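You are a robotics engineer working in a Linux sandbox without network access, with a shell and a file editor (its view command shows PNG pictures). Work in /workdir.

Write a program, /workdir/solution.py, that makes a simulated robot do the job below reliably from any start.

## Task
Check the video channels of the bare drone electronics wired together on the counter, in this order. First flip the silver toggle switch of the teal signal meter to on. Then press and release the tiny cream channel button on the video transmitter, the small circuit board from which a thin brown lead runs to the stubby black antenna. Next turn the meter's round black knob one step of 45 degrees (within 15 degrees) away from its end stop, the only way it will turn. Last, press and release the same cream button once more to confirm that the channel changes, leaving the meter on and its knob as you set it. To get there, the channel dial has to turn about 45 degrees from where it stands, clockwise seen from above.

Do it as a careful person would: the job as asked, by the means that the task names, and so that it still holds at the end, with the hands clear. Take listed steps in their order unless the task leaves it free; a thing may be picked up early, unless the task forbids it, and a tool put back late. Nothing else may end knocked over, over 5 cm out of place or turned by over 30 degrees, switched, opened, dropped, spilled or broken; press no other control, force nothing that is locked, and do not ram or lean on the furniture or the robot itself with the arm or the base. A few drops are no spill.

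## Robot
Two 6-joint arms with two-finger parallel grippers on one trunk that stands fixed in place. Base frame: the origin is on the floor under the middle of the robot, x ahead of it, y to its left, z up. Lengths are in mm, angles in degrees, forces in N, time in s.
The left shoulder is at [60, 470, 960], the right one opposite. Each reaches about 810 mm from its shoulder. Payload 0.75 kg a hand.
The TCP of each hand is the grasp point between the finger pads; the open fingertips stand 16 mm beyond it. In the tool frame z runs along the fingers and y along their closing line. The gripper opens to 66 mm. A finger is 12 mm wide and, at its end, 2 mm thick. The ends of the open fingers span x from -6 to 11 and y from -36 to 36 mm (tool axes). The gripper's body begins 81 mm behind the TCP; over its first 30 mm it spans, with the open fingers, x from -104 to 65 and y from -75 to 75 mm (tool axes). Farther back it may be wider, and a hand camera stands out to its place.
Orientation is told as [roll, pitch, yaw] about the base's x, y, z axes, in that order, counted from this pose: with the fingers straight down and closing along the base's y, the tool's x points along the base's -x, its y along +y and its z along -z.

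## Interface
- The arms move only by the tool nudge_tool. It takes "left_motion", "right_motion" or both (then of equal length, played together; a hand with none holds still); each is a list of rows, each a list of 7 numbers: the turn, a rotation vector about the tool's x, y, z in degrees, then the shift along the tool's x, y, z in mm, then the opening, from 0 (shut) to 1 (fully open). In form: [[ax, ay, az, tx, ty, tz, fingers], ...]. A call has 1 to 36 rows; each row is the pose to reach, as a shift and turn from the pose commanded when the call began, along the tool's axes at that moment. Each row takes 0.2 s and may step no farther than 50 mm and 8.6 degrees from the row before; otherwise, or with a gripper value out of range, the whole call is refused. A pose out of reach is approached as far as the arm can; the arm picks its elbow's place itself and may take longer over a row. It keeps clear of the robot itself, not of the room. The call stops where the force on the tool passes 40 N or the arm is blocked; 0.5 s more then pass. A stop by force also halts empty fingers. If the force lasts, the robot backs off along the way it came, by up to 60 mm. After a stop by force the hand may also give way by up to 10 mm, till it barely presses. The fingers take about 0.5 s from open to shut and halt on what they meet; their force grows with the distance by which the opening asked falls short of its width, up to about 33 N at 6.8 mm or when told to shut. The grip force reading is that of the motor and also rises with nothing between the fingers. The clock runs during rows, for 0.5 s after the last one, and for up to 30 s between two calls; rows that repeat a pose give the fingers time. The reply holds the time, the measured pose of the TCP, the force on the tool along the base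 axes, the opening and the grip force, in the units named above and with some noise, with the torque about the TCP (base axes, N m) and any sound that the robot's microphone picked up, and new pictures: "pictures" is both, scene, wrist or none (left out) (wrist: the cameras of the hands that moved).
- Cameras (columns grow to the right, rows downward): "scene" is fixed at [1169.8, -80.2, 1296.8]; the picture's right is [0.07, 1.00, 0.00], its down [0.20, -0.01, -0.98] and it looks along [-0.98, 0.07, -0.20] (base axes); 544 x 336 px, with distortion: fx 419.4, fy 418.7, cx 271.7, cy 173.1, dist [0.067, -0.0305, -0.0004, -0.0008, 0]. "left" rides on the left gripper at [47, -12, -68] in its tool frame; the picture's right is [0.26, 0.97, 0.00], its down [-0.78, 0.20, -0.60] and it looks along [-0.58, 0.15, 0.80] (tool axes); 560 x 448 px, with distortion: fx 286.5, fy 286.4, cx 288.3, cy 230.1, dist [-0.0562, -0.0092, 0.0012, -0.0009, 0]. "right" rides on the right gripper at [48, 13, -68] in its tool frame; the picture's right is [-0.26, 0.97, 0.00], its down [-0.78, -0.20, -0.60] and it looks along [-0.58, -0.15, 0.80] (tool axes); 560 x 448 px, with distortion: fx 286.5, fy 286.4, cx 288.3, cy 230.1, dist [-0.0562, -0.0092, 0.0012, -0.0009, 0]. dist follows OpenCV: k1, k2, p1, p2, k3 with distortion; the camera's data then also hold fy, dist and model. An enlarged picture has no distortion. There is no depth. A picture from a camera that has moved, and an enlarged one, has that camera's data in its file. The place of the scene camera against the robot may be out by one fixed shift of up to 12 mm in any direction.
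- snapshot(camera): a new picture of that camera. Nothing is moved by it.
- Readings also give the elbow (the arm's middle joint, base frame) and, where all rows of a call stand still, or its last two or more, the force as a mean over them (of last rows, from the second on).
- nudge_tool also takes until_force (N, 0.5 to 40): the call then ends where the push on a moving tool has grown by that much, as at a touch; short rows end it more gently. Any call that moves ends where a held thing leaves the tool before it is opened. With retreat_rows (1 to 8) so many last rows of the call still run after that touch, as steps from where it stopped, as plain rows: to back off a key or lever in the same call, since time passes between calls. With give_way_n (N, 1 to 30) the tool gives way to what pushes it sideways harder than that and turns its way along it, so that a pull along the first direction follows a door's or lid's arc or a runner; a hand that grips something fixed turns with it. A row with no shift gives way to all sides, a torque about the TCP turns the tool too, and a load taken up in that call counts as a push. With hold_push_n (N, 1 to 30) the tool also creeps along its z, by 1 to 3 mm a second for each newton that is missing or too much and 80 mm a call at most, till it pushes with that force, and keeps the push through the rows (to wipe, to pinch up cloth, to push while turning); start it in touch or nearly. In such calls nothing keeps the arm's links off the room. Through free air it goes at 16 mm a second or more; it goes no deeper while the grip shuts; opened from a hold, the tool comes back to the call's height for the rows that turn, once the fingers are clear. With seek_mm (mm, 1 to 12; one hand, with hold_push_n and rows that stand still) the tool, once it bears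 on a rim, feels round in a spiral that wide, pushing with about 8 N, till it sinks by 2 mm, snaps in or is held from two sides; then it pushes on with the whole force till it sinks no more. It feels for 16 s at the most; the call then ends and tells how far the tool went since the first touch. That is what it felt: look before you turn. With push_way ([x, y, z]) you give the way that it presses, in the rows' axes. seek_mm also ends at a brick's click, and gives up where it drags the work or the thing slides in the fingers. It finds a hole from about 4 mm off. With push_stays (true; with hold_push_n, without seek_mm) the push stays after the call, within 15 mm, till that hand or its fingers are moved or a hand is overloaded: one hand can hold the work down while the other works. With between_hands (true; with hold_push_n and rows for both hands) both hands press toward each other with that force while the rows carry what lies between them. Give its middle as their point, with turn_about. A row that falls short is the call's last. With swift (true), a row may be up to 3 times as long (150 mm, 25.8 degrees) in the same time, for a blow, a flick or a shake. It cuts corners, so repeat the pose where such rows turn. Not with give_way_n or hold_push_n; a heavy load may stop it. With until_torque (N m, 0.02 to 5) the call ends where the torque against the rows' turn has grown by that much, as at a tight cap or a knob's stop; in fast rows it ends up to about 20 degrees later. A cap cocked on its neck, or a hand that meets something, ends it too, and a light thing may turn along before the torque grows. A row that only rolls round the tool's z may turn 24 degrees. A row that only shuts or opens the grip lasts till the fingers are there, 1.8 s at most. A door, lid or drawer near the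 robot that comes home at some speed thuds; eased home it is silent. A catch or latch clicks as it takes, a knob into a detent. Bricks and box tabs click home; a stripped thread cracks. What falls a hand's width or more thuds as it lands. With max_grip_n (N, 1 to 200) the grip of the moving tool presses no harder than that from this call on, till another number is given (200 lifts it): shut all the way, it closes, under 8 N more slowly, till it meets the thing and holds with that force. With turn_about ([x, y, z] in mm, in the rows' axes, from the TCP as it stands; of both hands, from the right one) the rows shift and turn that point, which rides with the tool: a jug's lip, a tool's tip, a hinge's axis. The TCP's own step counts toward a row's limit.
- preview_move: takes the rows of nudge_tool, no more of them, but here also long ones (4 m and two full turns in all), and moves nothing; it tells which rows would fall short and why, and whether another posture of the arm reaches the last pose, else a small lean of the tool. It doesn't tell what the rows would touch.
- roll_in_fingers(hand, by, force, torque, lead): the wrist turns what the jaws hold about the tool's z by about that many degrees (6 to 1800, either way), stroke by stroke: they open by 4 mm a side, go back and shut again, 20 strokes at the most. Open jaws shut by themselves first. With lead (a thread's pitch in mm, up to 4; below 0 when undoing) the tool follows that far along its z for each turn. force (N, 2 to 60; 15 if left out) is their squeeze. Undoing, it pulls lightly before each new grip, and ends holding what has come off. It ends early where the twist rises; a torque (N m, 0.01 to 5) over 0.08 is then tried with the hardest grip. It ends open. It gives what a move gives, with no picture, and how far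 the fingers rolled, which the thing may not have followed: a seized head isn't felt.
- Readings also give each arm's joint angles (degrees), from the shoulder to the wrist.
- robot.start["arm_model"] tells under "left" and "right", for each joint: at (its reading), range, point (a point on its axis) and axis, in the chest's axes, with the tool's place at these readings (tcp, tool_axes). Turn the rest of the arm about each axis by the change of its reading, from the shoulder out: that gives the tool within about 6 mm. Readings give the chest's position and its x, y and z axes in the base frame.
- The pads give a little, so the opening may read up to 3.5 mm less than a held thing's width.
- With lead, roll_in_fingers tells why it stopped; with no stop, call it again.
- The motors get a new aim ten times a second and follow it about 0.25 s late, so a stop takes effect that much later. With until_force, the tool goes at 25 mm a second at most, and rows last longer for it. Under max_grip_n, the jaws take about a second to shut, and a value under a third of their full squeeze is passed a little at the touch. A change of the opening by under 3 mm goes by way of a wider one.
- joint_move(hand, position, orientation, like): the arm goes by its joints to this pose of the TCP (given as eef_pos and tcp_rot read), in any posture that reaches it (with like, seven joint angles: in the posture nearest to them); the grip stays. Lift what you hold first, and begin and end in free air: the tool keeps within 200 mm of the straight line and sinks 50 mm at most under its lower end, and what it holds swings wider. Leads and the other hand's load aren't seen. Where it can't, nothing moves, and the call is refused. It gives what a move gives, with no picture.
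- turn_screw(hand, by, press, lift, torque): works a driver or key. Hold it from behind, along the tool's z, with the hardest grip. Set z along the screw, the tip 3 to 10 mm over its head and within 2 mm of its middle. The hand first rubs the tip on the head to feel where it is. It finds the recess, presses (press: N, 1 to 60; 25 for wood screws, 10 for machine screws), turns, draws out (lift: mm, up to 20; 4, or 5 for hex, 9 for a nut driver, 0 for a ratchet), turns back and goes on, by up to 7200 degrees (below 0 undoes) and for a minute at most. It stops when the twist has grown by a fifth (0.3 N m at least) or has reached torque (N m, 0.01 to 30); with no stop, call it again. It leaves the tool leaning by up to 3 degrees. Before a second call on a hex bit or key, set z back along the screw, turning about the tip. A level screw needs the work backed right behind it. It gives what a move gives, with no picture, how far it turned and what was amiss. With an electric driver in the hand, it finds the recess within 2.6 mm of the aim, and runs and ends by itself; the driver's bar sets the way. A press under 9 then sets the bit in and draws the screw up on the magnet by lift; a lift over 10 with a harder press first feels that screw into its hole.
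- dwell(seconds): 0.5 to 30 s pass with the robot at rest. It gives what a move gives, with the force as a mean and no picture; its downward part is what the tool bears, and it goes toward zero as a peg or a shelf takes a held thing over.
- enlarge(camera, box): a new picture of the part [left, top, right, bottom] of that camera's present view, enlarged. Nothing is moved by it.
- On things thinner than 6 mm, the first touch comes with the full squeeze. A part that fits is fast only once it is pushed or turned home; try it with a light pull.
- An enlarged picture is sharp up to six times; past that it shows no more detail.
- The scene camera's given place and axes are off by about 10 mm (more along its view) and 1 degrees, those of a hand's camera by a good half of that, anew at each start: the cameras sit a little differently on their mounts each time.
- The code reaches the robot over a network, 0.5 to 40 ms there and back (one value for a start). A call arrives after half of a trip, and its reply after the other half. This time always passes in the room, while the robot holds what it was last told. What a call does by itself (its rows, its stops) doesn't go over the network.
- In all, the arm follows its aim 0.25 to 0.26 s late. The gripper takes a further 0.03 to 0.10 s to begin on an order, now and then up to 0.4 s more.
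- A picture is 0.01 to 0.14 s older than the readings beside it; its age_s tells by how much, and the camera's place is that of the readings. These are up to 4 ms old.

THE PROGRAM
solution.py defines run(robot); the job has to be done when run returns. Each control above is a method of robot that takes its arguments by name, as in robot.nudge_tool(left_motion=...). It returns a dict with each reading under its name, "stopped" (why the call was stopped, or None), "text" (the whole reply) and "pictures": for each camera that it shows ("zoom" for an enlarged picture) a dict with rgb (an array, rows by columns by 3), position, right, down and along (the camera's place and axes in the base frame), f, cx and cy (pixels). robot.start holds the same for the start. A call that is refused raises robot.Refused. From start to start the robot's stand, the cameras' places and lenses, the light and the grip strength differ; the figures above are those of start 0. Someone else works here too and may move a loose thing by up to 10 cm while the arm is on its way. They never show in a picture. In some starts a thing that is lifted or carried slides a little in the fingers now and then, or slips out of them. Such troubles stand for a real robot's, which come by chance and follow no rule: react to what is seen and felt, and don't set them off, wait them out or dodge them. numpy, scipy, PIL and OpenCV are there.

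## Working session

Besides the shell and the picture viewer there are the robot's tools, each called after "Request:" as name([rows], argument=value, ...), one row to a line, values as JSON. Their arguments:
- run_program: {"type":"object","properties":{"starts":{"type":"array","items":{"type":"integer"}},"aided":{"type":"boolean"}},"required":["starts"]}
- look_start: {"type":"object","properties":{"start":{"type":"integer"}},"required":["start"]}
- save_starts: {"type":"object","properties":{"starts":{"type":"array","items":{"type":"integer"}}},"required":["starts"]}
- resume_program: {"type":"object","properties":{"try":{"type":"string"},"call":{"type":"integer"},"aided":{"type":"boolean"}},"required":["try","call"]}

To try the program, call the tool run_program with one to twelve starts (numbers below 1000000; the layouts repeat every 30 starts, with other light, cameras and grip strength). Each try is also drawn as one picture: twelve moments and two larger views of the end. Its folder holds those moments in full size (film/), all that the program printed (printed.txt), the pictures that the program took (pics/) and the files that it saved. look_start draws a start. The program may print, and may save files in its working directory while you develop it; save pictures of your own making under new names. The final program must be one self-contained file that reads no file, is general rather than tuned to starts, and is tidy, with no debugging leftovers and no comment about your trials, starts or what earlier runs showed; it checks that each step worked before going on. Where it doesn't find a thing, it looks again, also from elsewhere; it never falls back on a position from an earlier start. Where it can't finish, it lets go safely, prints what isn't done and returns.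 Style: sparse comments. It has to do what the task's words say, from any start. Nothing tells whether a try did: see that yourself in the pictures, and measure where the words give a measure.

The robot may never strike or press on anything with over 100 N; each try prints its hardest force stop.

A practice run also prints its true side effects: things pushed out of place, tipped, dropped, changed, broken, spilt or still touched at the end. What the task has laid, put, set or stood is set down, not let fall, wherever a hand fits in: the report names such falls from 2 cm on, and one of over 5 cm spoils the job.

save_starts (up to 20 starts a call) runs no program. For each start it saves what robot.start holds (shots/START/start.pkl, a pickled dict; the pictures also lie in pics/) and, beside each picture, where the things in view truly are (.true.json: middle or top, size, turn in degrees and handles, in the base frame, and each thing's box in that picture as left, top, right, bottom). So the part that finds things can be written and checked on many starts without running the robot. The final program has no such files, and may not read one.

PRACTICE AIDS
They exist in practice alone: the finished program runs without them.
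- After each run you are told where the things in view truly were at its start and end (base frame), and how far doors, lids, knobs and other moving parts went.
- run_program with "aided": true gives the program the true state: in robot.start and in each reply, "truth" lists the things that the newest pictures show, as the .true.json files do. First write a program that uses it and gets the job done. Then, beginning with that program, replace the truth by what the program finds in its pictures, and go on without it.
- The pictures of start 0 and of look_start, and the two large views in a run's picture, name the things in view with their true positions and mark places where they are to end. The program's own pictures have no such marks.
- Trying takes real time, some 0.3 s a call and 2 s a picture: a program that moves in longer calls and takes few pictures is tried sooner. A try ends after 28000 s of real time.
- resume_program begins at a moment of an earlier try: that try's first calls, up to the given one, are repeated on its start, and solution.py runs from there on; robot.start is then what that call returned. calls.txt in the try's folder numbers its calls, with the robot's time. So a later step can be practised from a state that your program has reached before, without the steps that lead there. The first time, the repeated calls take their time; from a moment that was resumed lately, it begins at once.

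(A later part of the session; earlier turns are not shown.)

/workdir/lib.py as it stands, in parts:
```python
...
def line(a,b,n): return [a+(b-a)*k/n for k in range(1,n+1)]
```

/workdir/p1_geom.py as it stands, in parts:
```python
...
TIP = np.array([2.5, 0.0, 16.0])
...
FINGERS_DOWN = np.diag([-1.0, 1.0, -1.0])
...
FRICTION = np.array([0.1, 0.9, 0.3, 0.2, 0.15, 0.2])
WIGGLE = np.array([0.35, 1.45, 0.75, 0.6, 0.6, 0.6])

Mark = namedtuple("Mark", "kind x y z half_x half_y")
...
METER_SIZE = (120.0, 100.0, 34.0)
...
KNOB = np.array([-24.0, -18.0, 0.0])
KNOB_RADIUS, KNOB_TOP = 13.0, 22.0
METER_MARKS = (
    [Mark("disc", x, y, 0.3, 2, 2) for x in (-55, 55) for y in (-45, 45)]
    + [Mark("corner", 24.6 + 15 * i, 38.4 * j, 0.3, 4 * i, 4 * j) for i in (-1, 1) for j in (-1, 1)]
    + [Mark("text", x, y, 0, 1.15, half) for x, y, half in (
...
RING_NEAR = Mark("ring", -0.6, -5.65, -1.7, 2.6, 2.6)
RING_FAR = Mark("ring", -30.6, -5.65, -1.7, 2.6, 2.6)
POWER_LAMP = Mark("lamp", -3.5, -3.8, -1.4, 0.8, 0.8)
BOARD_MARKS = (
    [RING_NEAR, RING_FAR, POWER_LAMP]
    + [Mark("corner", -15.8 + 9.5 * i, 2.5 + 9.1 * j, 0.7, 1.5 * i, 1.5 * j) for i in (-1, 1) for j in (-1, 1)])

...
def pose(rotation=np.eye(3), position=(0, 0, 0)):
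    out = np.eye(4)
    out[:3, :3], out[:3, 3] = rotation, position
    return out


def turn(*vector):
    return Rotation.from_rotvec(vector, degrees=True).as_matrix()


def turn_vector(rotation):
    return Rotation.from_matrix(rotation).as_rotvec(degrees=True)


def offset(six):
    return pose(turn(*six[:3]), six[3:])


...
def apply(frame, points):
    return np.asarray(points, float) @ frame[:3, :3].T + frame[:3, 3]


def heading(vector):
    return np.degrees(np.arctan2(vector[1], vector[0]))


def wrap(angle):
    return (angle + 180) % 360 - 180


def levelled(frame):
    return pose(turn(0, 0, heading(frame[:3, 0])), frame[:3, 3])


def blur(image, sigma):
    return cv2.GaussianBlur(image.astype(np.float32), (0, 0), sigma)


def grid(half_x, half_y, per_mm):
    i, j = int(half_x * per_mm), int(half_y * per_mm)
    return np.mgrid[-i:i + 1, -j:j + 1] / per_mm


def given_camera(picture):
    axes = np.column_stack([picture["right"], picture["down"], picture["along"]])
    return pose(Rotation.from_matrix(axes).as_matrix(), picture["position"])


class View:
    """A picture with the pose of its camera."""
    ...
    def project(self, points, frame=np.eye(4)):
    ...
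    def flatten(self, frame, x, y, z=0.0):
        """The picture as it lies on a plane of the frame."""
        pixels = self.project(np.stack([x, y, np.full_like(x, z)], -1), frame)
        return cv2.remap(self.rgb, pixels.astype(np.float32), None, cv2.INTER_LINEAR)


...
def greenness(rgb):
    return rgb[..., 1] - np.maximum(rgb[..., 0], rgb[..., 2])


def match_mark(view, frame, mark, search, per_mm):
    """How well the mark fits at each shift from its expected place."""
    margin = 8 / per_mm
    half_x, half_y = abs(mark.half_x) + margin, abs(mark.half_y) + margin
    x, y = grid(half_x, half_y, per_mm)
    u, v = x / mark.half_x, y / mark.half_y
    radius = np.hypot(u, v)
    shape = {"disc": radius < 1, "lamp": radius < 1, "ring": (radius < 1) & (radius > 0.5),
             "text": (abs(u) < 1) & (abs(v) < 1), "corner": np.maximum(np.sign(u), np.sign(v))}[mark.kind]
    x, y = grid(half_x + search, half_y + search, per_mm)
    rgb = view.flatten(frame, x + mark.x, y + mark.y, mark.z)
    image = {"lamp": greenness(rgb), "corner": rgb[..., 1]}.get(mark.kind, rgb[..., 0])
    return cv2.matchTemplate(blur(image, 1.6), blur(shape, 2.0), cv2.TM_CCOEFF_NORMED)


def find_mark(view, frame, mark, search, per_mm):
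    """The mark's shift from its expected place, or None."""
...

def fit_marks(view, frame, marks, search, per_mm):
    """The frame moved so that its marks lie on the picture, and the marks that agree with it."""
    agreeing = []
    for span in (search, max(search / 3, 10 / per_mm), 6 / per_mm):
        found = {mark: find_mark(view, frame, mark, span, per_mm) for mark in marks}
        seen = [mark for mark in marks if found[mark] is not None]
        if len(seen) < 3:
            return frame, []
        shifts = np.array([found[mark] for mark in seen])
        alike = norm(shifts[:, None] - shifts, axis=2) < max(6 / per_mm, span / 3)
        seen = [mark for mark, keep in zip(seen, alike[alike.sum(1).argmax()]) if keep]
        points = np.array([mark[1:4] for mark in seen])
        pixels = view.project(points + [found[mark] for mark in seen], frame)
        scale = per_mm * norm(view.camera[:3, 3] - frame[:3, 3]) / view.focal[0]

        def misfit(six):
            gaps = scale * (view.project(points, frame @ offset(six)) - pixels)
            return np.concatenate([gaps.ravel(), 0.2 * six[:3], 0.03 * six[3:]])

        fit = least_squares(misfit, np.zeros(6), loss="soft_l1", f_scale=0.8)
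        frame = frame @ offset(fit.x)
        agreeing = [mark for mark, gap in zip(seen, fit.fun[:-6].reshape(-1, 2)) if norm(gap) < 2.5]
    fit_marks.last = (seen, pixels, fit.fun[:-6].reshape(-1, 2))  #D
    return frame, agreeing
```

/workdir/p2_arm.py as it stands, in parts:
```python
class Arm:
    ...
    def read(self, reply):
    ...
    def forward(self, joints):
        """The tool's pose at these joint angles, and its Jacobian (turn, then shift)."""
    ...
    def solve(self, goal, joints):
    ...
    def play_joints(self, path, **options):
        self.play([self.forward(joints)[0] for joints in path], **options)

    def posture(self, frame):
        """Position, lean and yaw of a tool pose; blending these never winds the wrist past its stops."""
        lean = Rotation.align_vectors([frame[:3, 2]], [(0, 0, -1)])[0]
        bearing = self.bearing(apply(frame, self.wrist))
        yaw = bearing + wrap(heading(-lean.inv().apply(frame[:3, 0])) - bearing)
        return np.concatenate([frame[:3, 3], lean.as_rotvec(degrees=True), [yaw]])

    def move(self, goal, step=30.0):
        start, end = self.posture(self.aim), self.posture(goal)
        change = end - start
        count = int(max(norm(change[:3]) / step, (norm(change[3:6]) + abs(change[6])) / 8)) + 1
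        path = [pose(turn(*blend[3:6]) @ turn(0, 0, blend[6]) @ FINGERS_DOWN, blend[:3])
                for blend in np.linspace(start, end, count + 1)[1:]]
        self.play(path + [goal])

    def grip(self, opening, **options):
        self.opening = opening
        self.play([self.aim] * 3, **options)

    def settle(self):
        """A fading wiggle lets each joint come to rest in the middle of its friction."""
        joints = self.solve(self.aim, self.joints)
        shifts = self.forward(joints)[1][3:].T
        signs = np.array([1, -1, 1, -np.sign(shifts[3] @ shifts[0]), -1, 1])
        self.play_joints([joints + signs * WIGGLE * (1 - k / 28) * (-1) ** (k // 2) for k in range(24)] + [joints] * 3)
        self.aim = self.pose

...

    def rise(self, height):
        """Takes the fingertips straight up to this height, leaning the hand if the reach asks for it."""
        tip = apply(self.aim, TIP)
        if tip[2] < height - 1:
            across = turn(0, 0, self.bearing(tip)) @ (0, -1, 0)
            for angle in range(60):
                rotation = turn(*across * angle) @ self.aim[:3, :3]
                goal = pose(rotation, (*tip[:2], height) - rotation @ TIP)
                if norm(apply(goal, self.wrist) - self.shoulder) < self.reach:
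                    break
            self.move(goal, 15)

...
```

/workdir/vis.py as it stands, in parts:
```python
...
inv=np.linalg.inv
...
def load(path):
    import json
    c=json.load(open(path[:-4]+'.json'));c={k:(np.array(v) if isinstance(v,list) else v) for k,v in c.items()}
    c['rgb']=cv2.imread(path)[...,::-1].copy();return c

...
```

```bash
cd /workdir; python3 - <<'E'
s=open('p1_geom.py').read()
i=s.index('def fit_marks(')
s=s[:i]+'''def slack(score, pixels):
    return cv2.dilate(np.maximum(score, 0), cv2.getStructuringElement(cv2.MORPH_ELLIPSE, (2 * pixels + 1,) * 2))


def best_shift(score, per_mm):
    peak = np.array(np.unravel_index(score.argmax(), score.shape))
    return np.append((peak - (np.array(score.shape) - 1) / 2) / per_mm, 0)


def fit_marks(view, frame, marks, search, per_mm):
    """The frame moved so that its marks lie on the picture, and the marks that agree with it."""
    together = sum(slack(match_mark(view, frame, mark, search, per_mm), 10) ** 2 for mark in marks)
    start = frame = frame @ pose(position=best_shift(blur(together, 4), per_mm))
    scale = per_mm * norm(view.camera[:3, 3] - frame[:3, 3]) / view.focal[0]

    def misfit(six):
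        gaps = scale * (view.project(points, start @ offset(six)) - pixels)
        return np.concatenate([gaps.ravel(), 0.25 * six[:3], 0.05 * six[3:]])

    for span in (16, 8, 5):
        shifts = {mark: find_mark(view, frame, mark, span / per_mm, per_mm) for mark in marks}
        seen = [mark for mark in marks if shifts[mark] is not None]
        if len(seen) < 4:
            return frame, []
        points = np.array([mark[1:4] for mark in seen])
        pixels = view.project(points + [shifts[mark] for mark in seen], frame)
        fit = least_squares(misfit, np.zeros(6), loss="soft_l1", f_scale=0.8)
        frame = start @ offset(fit.x)
    fit_marks.last = (seen, pixels, fit.fun[:-6].reshape(-1, 2))  #D
    if norm(fit.x[:3]) > 15:
        return start, []
    return frame, [mark for mark, gap in zip(seen, fit.fun[:-6].reshape(-1, 2)) if norm(gap) < 2.5]


def tealness(rgb):
    return rgb[..., 1] - rgb[..., 0] - np.maximum(rgb[..., 2] - rgb[..., 1], 0)


def goldness(rgb):
    return np.minimum(rgb[..., 0], 1.3 * rgb[..., 1]) - rgb[..., 2]


def spot_meter(view, near):
    """The likeliest rough frame of the meter: a teal face with the display and the knob left out."""
    per_mm, best = 0.4, (-1, None)
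    x, y = grid(80, 80, per_mm)
    shapes = {}
    for yaw in range(0, 360, 5):
        u, v, _ = np.moveaxis(np.stack([x, y, 0 * x], -1) @ turn(0, 0, yaw), -1, 0)
        face = (abs(u) < METER_SIZE[0] / 2) & (abs(v) < METER_SIZE[1] / 2)
        display = (abs(u - DISPLAY.x) < DISPLAY.half_x) & (abs(v) < DISPLAY.half_y)
        shapes[yaw] = blur(face & ~display & (np.hypot(u - KNOB[0], v - KNOB[1]) > KNOB_RADIUS), 1)
    for height in range(-30, 61, 15):
        plane = pose(position=near + (0, 0, height))
        image = blur(tealness(view.flatten(plane, *grid(280, 280, per_mm))), 1)
        for yaw, shape in shapes.items():
            score = cv2.matchTemplate(image, shape, cv2.TM_CCOEFF_NORMED)
            score *= cv2.matchTemplate(image, shape, cv2.TM_CCOEFF) > 8 * shape.var() * shape.size
            if score.max() > best[0]:
                best = score.max(), plane @ pose(turn(0, 0, yaw), best_shift(score, per_mm))
    print('spot_meter', best[0], best[1][:3, 3], heading(best[1][:3, 0]))  #D
    return best[1] if best[0] > 0.45 else None


def spot_boards(view, near, radius, count):
    """The likeliest rough frames of the transmitter: two gold rings, with a green lamp beside one."""
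    per_mm = 2
    plane = pose(position=near)
    rgb = view.flatten(plane, *grid(radius, radius, per_mm), RING_NEAR.z)
    gold, green = goldness(rgb), greenness(rgb)
    ring = np.hypot(*grid(4.5, 4.5, per_mm)) / RING_NEAR.half_x
    ring = blur((ring < 1) & (ring > 0.5), 1)
    rings = slack(cv2.filter2D(gold, -1, ring - ring.mean()), 3)
    lamps = slack(blur(green, 1.5) - blur(green, 5), 2)

    def seen_from_button(image, mark, yaw):
        x, y, _ = turn(0, 0, yaw) @ mark[1:4] * per_mm
        return cv2.warpAffine(image, np.float32([[1, 0, -y], [0, 1, -x]]), image.shape[::-1])

    best, yaws = np.zeros_like(gold), np.zeros_like(gold)
    for yaw in range(0, 360, 4):
        score = blur(seen_from_button(rings, RING_NEAR, yaw) * seen_from_button(rings, RING_FAR, yaw)
                     * seen_from_button(lamps, POWER_LAMP, yaw), 2)
        yaws[score > best] = yaw
        best = np.maximum(best, score)
    frames = []
    for _ in range(count):
        row, column = np.unravel_index(best.argmax(), best.shape)
        frames.append(plane @ pose(turn(0, 0, yaws[row, column]), best_shift(best, per_mm)))
        print('spot_board %.0f' % (best.max() ** (1 / 3)), frames[-1][:3, 3], wrap(yaws[row, column]))  #D
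        cv2.circle(best, (int(column), int(row)), 6 * per_mm, 0, -1)
    return frames


'''
s=s.replace('''    half_x, half_y = abs(mark.half_x) + margin, abs(mark.half_y) + margin
''','''    half_x, half_y = (np.floor((np.abs(mark[4:]) + margin) * per_mm) + 0.01) / per_mm
''')
s=s.replace('''METER_MARKS = (
''','''DISPLAY = Mark("display", 24.6, 0, 0.3, 15, 38.4)
METER_MARKS = (
''').replace('''Mark("corner", 24.6 + 15 * i, 38.4 * j, 0.3, 4 * i, 4 * j) for''','''Mark("corner", DISPLAY.x + DISPLAY.half_x * i, DISPLAY.half_y * j, DISPLAY.z, 4 * i, 4 * j)
       for''').replace('[0.35, 1.45, 0.75, 0.6, 0.6, 0.6]','[0.45, 0.0, 0.95, 0.8, 0.8, 0.8]')
open('p1_geom.py','w').write(s)
s=open('p2_arm.py').read()
i=s.index('    def settle(');j=s.index('    def rise(')
s=s[:i]+'''    def glide(self, path):
        """Follows a short path with each joint's aim ahead by its friction, and ends with none ahead."""
        joints, lead, rows = self.solve(self.aim, self.joints), 0, []
        for frame in path:
            before, joints = joints, self.solve(frame, joints)
            lead = np.clip(lead + 8 * (joints - before), -FRICTION, FRICTION)
            rows.append(joints + lead)
        self.play_joints(rows + rows[-1:] * 3 + [joints] * 2)

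    def trim(self, goal):
        """Sets the fingertips finely: the sticky shoulder stands still and a fading wiggle frees the other joints."""
        joints = self.solve(self.aim, self.joints)
        jacobian = self.forward(joints)[1] * (WIGGLE > 0)
        jacobian[3:] += np.radians(np.cross(jacobian[:3].T, self.aim[:3, :3] @ TIP)).T
        error = np.append(turn_vector(goal[:3, :3] @ self.aim[:3, :3].T), apply(goal, TIP) - apply(self.aim, TIP))
        weights = np.repeat([0.3, 1], 3)
        joints = joints + np.linalg.lstsq(jacobian * weights[:, None], error * weights, rcond=1e-3)[0]
        wiggle = WIGGLE * (1, 1, 1, -np.sign(jacobian[3:, 3] @ jacobian[3:, 0]), -1, 1)
        self.play_joints([joints] + [joints + wiggle * (1 - k / 26) * (-1) ** k for k in range(24)] + [joints] * 2)

    def place(self, goal, tolerance):
        """Brings the fingertips to the goal by the readings; the tolerance is along the goal's axes."""
        for _ in range(7):
            error = apply(inv(goal) @ self.pose, TIP) - TIP
            print('   place', error, turn_vector(self.pose[:3, :3] @ goal[:3, :3].T))  #D
            askew = norm(turn_vector(self.pose[:3, :3] @ goal[:3, :3].T))
            if (abs(error) < tolerance).all() and askew < 4:
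                return
            if norm(error) > 6 or askew > 4:
                self.glide(self.line(goal, 5))
            else:
                self.trim(goal)
            self.aim = self.pose

'''+s[j:]
i=s.index('    def move(');j=s.index('    def grip(')
s=s[:i]+'''    def line(self, goal, step):
        start, end = self.posture(self.aim), self.posture(goal)
        change = end - start
        count = int(max(norm(change[:3]) / step, (norm(change[3:6]) + abs(change[6])) / 8)) + 1
        return [pose(turn(*blend[3:6]) @ turn(0, 0, blend[6]) @ FINGERS_DOWN, blend[:3])
                for blend in np.linspace(start, end, count + 1)[1:]]

    def move(self, goal, step=25.0):
        self.glide(self.line(goal, step))
        self.aim = self.pose

'''+s[j:]
s=s.replace("(norm(change[3:6]) + abs(change[6])) / 8","(norm(change[3:6]) + abs(change[6])) / 6.5").replace("Follows a short path","Follows a path")
s=s.replace('''                self.glide(self.line(goal, 5))
            else:
                self.trim(goal)
            self.aim = self.pose
''','''                self.move(goal, 5)
            else:
                self.trim(goal)
''').replace('''for k in range(24)] + [joints] * 2)
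''','''for k in range(24)] + [joints] * 2)
        self.aim = self.pose
''')
open('p2_arm.py','w').write(s)
E
cat > t1.py <<'E'
from p1_geom import *
import pickle,time,glob
from vis import load
np.set_printoptions(precision=2,suppress=True,linewidth=170)
def mk(d):
    v=View.__new__(View);v.__dict__=dict(d,rgb=np.float32(d['rgb']));return v
if __name__=='__main__':
  for ism,d,F0,F in pickle.load(open('runs/010_start1/obs.pkl','rb')):
    t=time.time();F,ag=fit_marks(mk(d),F0,METER_MARKS if ism else BOARD_MARKS,15,4 if ism else 10);print(ism,len(ag),len(fit_marks.last[0]),F[:3,3],turn_vector(inv(levelled(F))[:3,:3]@F[:3,:3]),heading(F[:3,0]).round(1),norm(fit_marks.last[2],axis=1).round(1),round(time.time()-t,1))
  for f in sorted(glob.glob('runs/010_start1/pics/07[4-9]*.png'))+['runs/006_start0/pics/032_left.png','runs/006_start0/pics/029_left.png','runs/005_start0/pics/002_left.png']:
    c=load(f);t=time.time();print(f);spot_boards(View(c,given_camera(c)),np.array([480,200,946.]),180,3);print(round(time.time()-t,1))
  for f in ['runs/006_start0/pics/015_right.png']+sorted(glob.glob('runs/008_start*/pics/01[5-9]_right.png'))[::1]:
    c=load(f);t=time.time();print(f,end=' ');spot_meter(View(c,given_camera(c)),np.array([480,-50,960.]))
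E
python3 t1.py
```

```text
True 12 15 [464.41 -17.33 972.47] [ 1.79  1.48 -0.02] -0.2 [1.7 0.7 1.1 0.9 2.6 1.4 3.7 1.3 0.6 1.2 0.2 0.1 1.1 1.1 2.8] 0.2
True 4 4 [467.27 -17.5  975.05] [-0.25  2.37  0.01] -0.4 [0.6 1.4 0.2 0.4] 0.1
True 7 8 [468.24 -18.19 973.76] [ 0.89  1.42 -0.01] -0.7 [0.5 1.3 0.6 0.4 0.7 1.3 2.8 1. ] 0.1
True 8 8 [468.66 -18.62 973.99] [ 1.12  1.42 -0.01] -0.7 [0.4 1.6 0.3 1.3 0.7 1.5 1.1 1.1] 0.1
True 7 7 [471.69 -17.33 973.42] [ 1.26  1.25 -0.01] -3.2 [0.5 1.7 0.3 0.8 0.6 0.7 0.7] 0.2
True 12 15 [467.75 -16.67 972.19] [ 1.77  1.64 -0.03] -2.6 [1.8 0.5 1.5 0.6 2.7 1.4 3.8 1.4 0.7 1.4 0.3 0.2 1.1 0.9 2.9] 0.2
False 0 15 [503.88 177.36 943.67] [11.68 -0.53  0.05] -69.1 [1.8 0.5 1.5 0.6 2.7 1.4 3.8 1.4 0.7 1.4 0.3 0.2 1.1 0.9 2.9] 0.3
False 0 15 [506.99 175.5  940.04] [-23.13   1.06   0.22] -68.6 [1.8 0.5 1.5 0.6 2.7 1.4 3.8 1.4 0.7 1.4 0.3 0.2 1.1 0.9 2.9] 0.2
runs/010_start1/pics/075_left.png
spot_board 463 [494.5 241.  946. ] 104.0
spot_board 417 [494.  247.5 946. ] 104.0
spot_board 414 [496. 261. 946.] 64.0
1.0
runs/010_start1/pics/076_zoom.png
spot_board 584 [495. 239. 946.] 104.0
spot_board 553 [494.  246.5 946. ] 104.0
spot_board 553 [497.5 232.5 946. ] 76.0
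1.1
runs/010_start1/pics/078_zoom.png
spot_board 646 [512. 175. 946.] -68.0
spot_board 302 [509.5 169.5 946. ] -108.0
spot_board 283 [489.5 198.5 946. ] 112.0
1.0
runs/006_start0/pics/032_left.png
spot_board 605 [497.  213.5 946. ] 92.0
spot_board 567 [505.5 201.  946. ] -44.0
spot_board 567 [496.  200.5 946. ] 100.0
1.0
runs/006_start0/pics/029_left.png
spot_board 557 [510.  206.5 946. ] -40.0
spot_board 513 [503.  210.5 946. ] 56.0
spot_board 511 [503. 220. 946.] 88.0
0.8
runs/005_start0/pics/002_left.png
spot_board 480 [503. 200. 946.] 60.0
spot_board 479 [504.5 148.5 946. ] -112.0
spot_board 472 [505.  207.5 946. ] 52.0
0.8
runs/006_start0/pics/015_right.png spot_meter 0.9338569 [472.5 -60.  990. ] 0.0
runs/008_start2/pics/016_right.png spot_meter 0.9414485 [425.  -22.5 975. ] 0.0
runs/008_start8/pics/016_right.png spot_meter 0.92471254 [517.5 -22.5 975. ] 0.0
```

```bash
cd /workdir; python3 - <<'E'
s=open('p1_geom.py').read()
s=s.replace('"corner": np.maximum(np.sign(u), np.sign(v))','"corner": (u > 1) | (v > 1)')
s=s.replace('''Mark("corner", DISPLAY.x + DISPLAY.half_x * i, DISPLAY.half_y * j, DISPLAY.z, 4 * i, 4 * j)''','''Mark("corner", DISPLAY.x + (DISPLAY.half_x - 2) * i, (DISPLAY.half_y - 2) * j, DISPLAY.z, 2.1 * i, 2.1 * j)''')
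s=s.replace('''    [RING_NEAR, RING_FAR, POWER_LAMP]
    + [Mark("corner", -15.8 + 9.5 * i, 2.5 + 9.1 * j, 0.7, 1.5 * i, 1.5 * j) for i in (-1, 1) for j in (-1, 1)])''','''    [RING_NEAR, RING_FAR, POWER_LAMP, Mark("ring", -8.5, 2.6, 0.7, 1, 1), Mark("text", -24.3, 2.6, 0.7, 0.5, 2.6)]
    + [Mark("corner", -15.8 + 8.3 * i, 2.5 + 7.8 * j, 0.7, 1.25 * i, 1.25 * j) for i in (-1, 1) for j in (-1, 1)])''')
s=s.replace('''    rings = slack(cv2.filter2D(gold, -1, ring - ring.mean()), 3)
    lamps = slack(blur(green, 1.5) - blur(green, 5), 2)
''','''    rings = slack(np.pad(cv2.matchTemplate(gold, ring, cv2.TM_CCOEFF_NORMED), len(ring) // 2) - 0.25, 3)
    lamps = slack(np.minimum(cv2.morphologyEx(blur(green, 1), cv2.MORPH_TOPHAT, np.ones((9, 9))) / 25, 1), 2)
''').replace("gold, green = goldness(rgb), greenness(rgb)","gold, green = goldness(rgb) + rgb[..., 0], greenness(rgb)").replace("ring = np.hypot(*grid(4.5, 4.5, per_mm))","ring = np.hypot(*grid(3.5, 3.5, per_mm))").replace("'spot_board %.0f'","'spot_board %.2f'")
open('p1_geom.py','w').write(s)
E
cat > t2.py <<'E'
from t1 import *
import sys
O=[(mk(d),F0) for ism,d,F0,F in pickle.load(open('runs/010_start1/obs.pkl','rb')) if not ism]+[(View(c,given_camera(c)),given_camera(c)@T) for c,T in pickle.load(open('vobs0.pkl','rb'))]
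out=[]
for v,F in O:
    F,ag=fit_marks(v,F,BOARD_MARKS,15,10);print(len(ag),turn_vector(inv(levelled(F))[:3,:3]@F[:3,:3]),np.array([match_mark(v,F,m,.8,10).max() for m in BOARD_MARKS]))
    X,Y=np.mgrid[5:-38:-1/10,16:-11:-1/10];im=np.uint8(v.flatten(F,X,Y,.7))
    for m in BOARD_MARKS[3:]:
        e=(m.half_x,m.half_y) if m.kind=='corner' else (0,0)
        cv2.circle(im,(int((16-m.y-e[1])*10),int((5-m.x-e[0])*10)),2,(0,255,0) if m in ag else (255,0,0),-1)
    out.append(im)
cv2.imwrite('pics/a.png',np.hstack(out)[...,::-1])
E
python3 t2.py; python3 t1.py | grep -A3 -E "^runs/0(10|06|05).*(left|zoom)" | grep -v '^--' | paste - - - -
```

```text
5 [-11.95  -3.76  -0.39] [0.89 0.96 0.58 0.88 0.41 0.97 0.97 0.97 0.97]
0 [-5.02  1.14  0.05] [0.89 0.96 0.56 0.51 0.44 0.98 0.88 0.99 0.46]
3 [ 5.11 -1.68  0.07] [ 0.81  0.95  0.7   0.45  0.43  0.99  0.72  0.85 -0.19]
4 [ 4.68 -6.24  0.26] [0.86 0.7  0.58 0.77 0.21 0.94 0.74 0.96 0.24]
4 [ 3.78 -8.38  0.28] [ 0.75 -0.05  0.55  0.78  0.45  0.96  0.66  0.95  0.67]
4 [ 2.6  -5.59  0.13] [ 0.8   0.    0.51  0.91  0.55 -0.08  0.97  0.97  0.98]
runs/010_start1/pics/075_left.png	spot_board 0.47 [499.5 257.5 946. ] -108.0	spot_board 0.46 [489.  300.5 946. ] 56.0	spot_board 0.45 [512.5 174.  946. ] -68.0
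runs/010_start1/pics/076_zoom.png	spot_board 0.69 [512. 174. 946.] -68.0	spot_board 0.43 [499.  257.5 946. ] -108.0	spot_board 0.43 [502. 200. 946.] -88.0
runs/010_start1/pics/078_zoom.png	spot_board 0.63 [512.  174.5 946. ] -68.0	spot_board 0.47 [508. 179. 946.] -8.0	spot_board 0.39 [490.5 199.5 946. ] 112.0
runs/006_start0/pics/032_left.png	spot_board 0.64 [509. 123. 946.] -72.0	spot_board 0.44 [500.5 150.5 946. ] -92.0	spot_board 0.43 [498. 193. 946.] -144.0
runs/006_start0/pics/029_left.png	spot_board 0.47 [505.5 214.  946. ] -124.0	spot_board 0.44 [511.5 123.5 946. ] -72.0	spot_board 0.40 [500.  211.5 946. ] 172.0
runs/005_start0/pics/002_left.png	spot_board 0.59 [513.5 122.5 946. ] -72.0	spot_board 0.45 [498.5 144.  946. ] -176.0	spot_board 0.38 [492.5 148.  946. ] 108.0
```

View /workdir/pics/a.png

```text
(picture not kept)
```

```bash
cd /workdir; cat > ba2.py <<'E'
from t1 import *
d='runs/006_start0/pics/';e='runs/010_start1/pics/'
V={d+'023':(1.4,(0,0),dict(A=(279,317),B=(626,117),G=(327,318),R2=(370,355),K=(319,384),LB=(548,177),LC=(704,345),LD=(494,448),AE=(545,482))),
d+'026':(1.4,(784,0),dict(A=(1094,227),B=(1528,438),G=(1124,268),R2=(1103,315),K=(1046,299),LA=(1167,280),LB=(1455,415),LC=(1335,582),LD=(1088,462),O=(1152,391),AE=(1120,553),P1=(1086,386))),
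d+'030':(1.4,(0,623),dict(A=(446,841),G=(430,891),R2=(365,903),K=(349,853),LA=(471,938),LD=(208,988),O=(342,996),AE=(183,1088),P1=(284,937))),
d+'033':(1.4,(784,623),dict(A=(1307,946),G=(1258,966),R2=(1199,925),K=(1244,884),LA=(1273,1027),LD=(1026,866),LC=(843,1109),O=(1127,973),AE=(973,932))),
e+'078':(.9,(504,403),dict(A=(869,549),B=(795,733),G=(850,561),R2=(823,550),K=(836,528),LA=(860,586),LB=(809,709),LC=(694,663),LD=(742,542),O=(796,578))),
e+'081':(.9,(1008,403),dict(A=(1191,722),B=(1240,480),G=(1208,707),R2=(1236,715),K=(1226,743),LA=(1190,694),LB=(1222,538),LC=(1353,577),LD=(1316,722),O=(1260,688)))}
names=sorted({k for v in V.values() for k in v[2]});C={n:load(n+'_zoom.png') for n in V};C={n:View(c,given_camera(c)) for n,c in C.items()}
W={n:pose(turn(0,0,-72),[508,128+50*('010' in n),946]) for n in V}
P0=dict(A=(0,-5,-2.5),B=(-30,-5,-2.5),G=(-3,-3,-2),R2=(-3.5,0,-2),K=(0,0,0),LA=(-6,-6,0),LB=(-24,-6,0),LC=(-24,11,0),LD=(-6,11,0),O=(-8,3,0),AE=(-11,11,6),P1=(-4,5,1))
def un(x): return dict(zip(names,x[36:].reshape(-1,3))),{n:W[n]@offset(x[6*i:6*i+6]) for i,n in enumerate(V)}
def res(x,pr=0):
    P,T=un(x);o=[]
    for n,(sc,off,pk) in V.items():
        for k,u in pk.items():
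            g=C[n].project(P[k],T[n])-((np.array(u)-off+.5)/sc-.5);o+=list(g)
            if pr and norm(g)>2:print(n[-3:],k,g)
    o+=list(10*np.r_[P['K'],P['A'][2]-P['B'][2],P['A'][0]-P['B'][0]-30,P['LA'][1]+P['LD'][1]-P['LB'][1]-P['LC'][1],P['LA'][2]+P['LB'][2]-P['LC'][2]-P['LD'][2]])
    return np.r_[o,x[:36].reshape(6,6)[:,:3].ravel()*.1]
r=least_squares(res,np.r_[np.zeros(36),np.array([P0[k] for k in names]).ravel()])
r=least_squares(res,r.x,loss='soft_l1');P,T=un(r.x);res(r.x,1)
print(np.std(r.fun));print(r.x[:36].reshape(6,6))
print({k:P[k].round(2).tolist() for k in P})
pickle.dump([(C[n].__dict__,T[n]) for n in V],open('vobs1.pkl','wb'))
E
python3 ba2.py
```

```text
023 R2 [-2.04  0.07]
026 B [ 0.84 -5.35]
026 LB [-2.26  1.62]
026 LD [-2.7   0.47]
033 K [1.85 1.54]
078 A [ 1.23 -1.93]
078 B [-3.82  0.9 ]
078 LC [ 4.19 -0.6 ]
081 LA [ 0.77 -2.08]
081 LB [-0.3  -2.06]
081 LC [2.73 0.63]
081 LD [-0.44 -2.93]
081 O [-1.05  2.78]
1.064553771780455
[[ 5.15 -1.23 -1.56  9.14  2.11 -0.2 ]
 [ 5.89 -3.71 -3.68  7.79 -0.1   3.56]
 [ 4.49 -3.8  -2.99  6.61 -0.5   3.41]
 [ 8.4  -2.47 -3.17  5.06 -1.56  0.29]
 [-2.58 -2.4   2.44  4.69  2.63  0.2 ]
 [ 1.07  6.81  3.55 -0.92 -6.24 -2.02]]
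{'A': [-0.77, -5.6, -1.63], 'AE': [-11.27, 12.14, 6.06], 'B': [-30.77, -5.47, -1.63], 'G': [-3.58, -3.76, -1.41], 'K': [0.0, -0.0, -0.0], 'LA': [-5.92, -6.55, 0.99], 'LB': [-25.3, -6.45, 1.27], 'LC': [-25.45, 11.45, 1.42], 'LD': [-6.96, 11.55, 0.85], 'O': [-8.59, 2.73, 0.84], 'P1': [-4.77, 5.99, -0.25], 'R2': [-3.73, 0.61, -1.36]}
```

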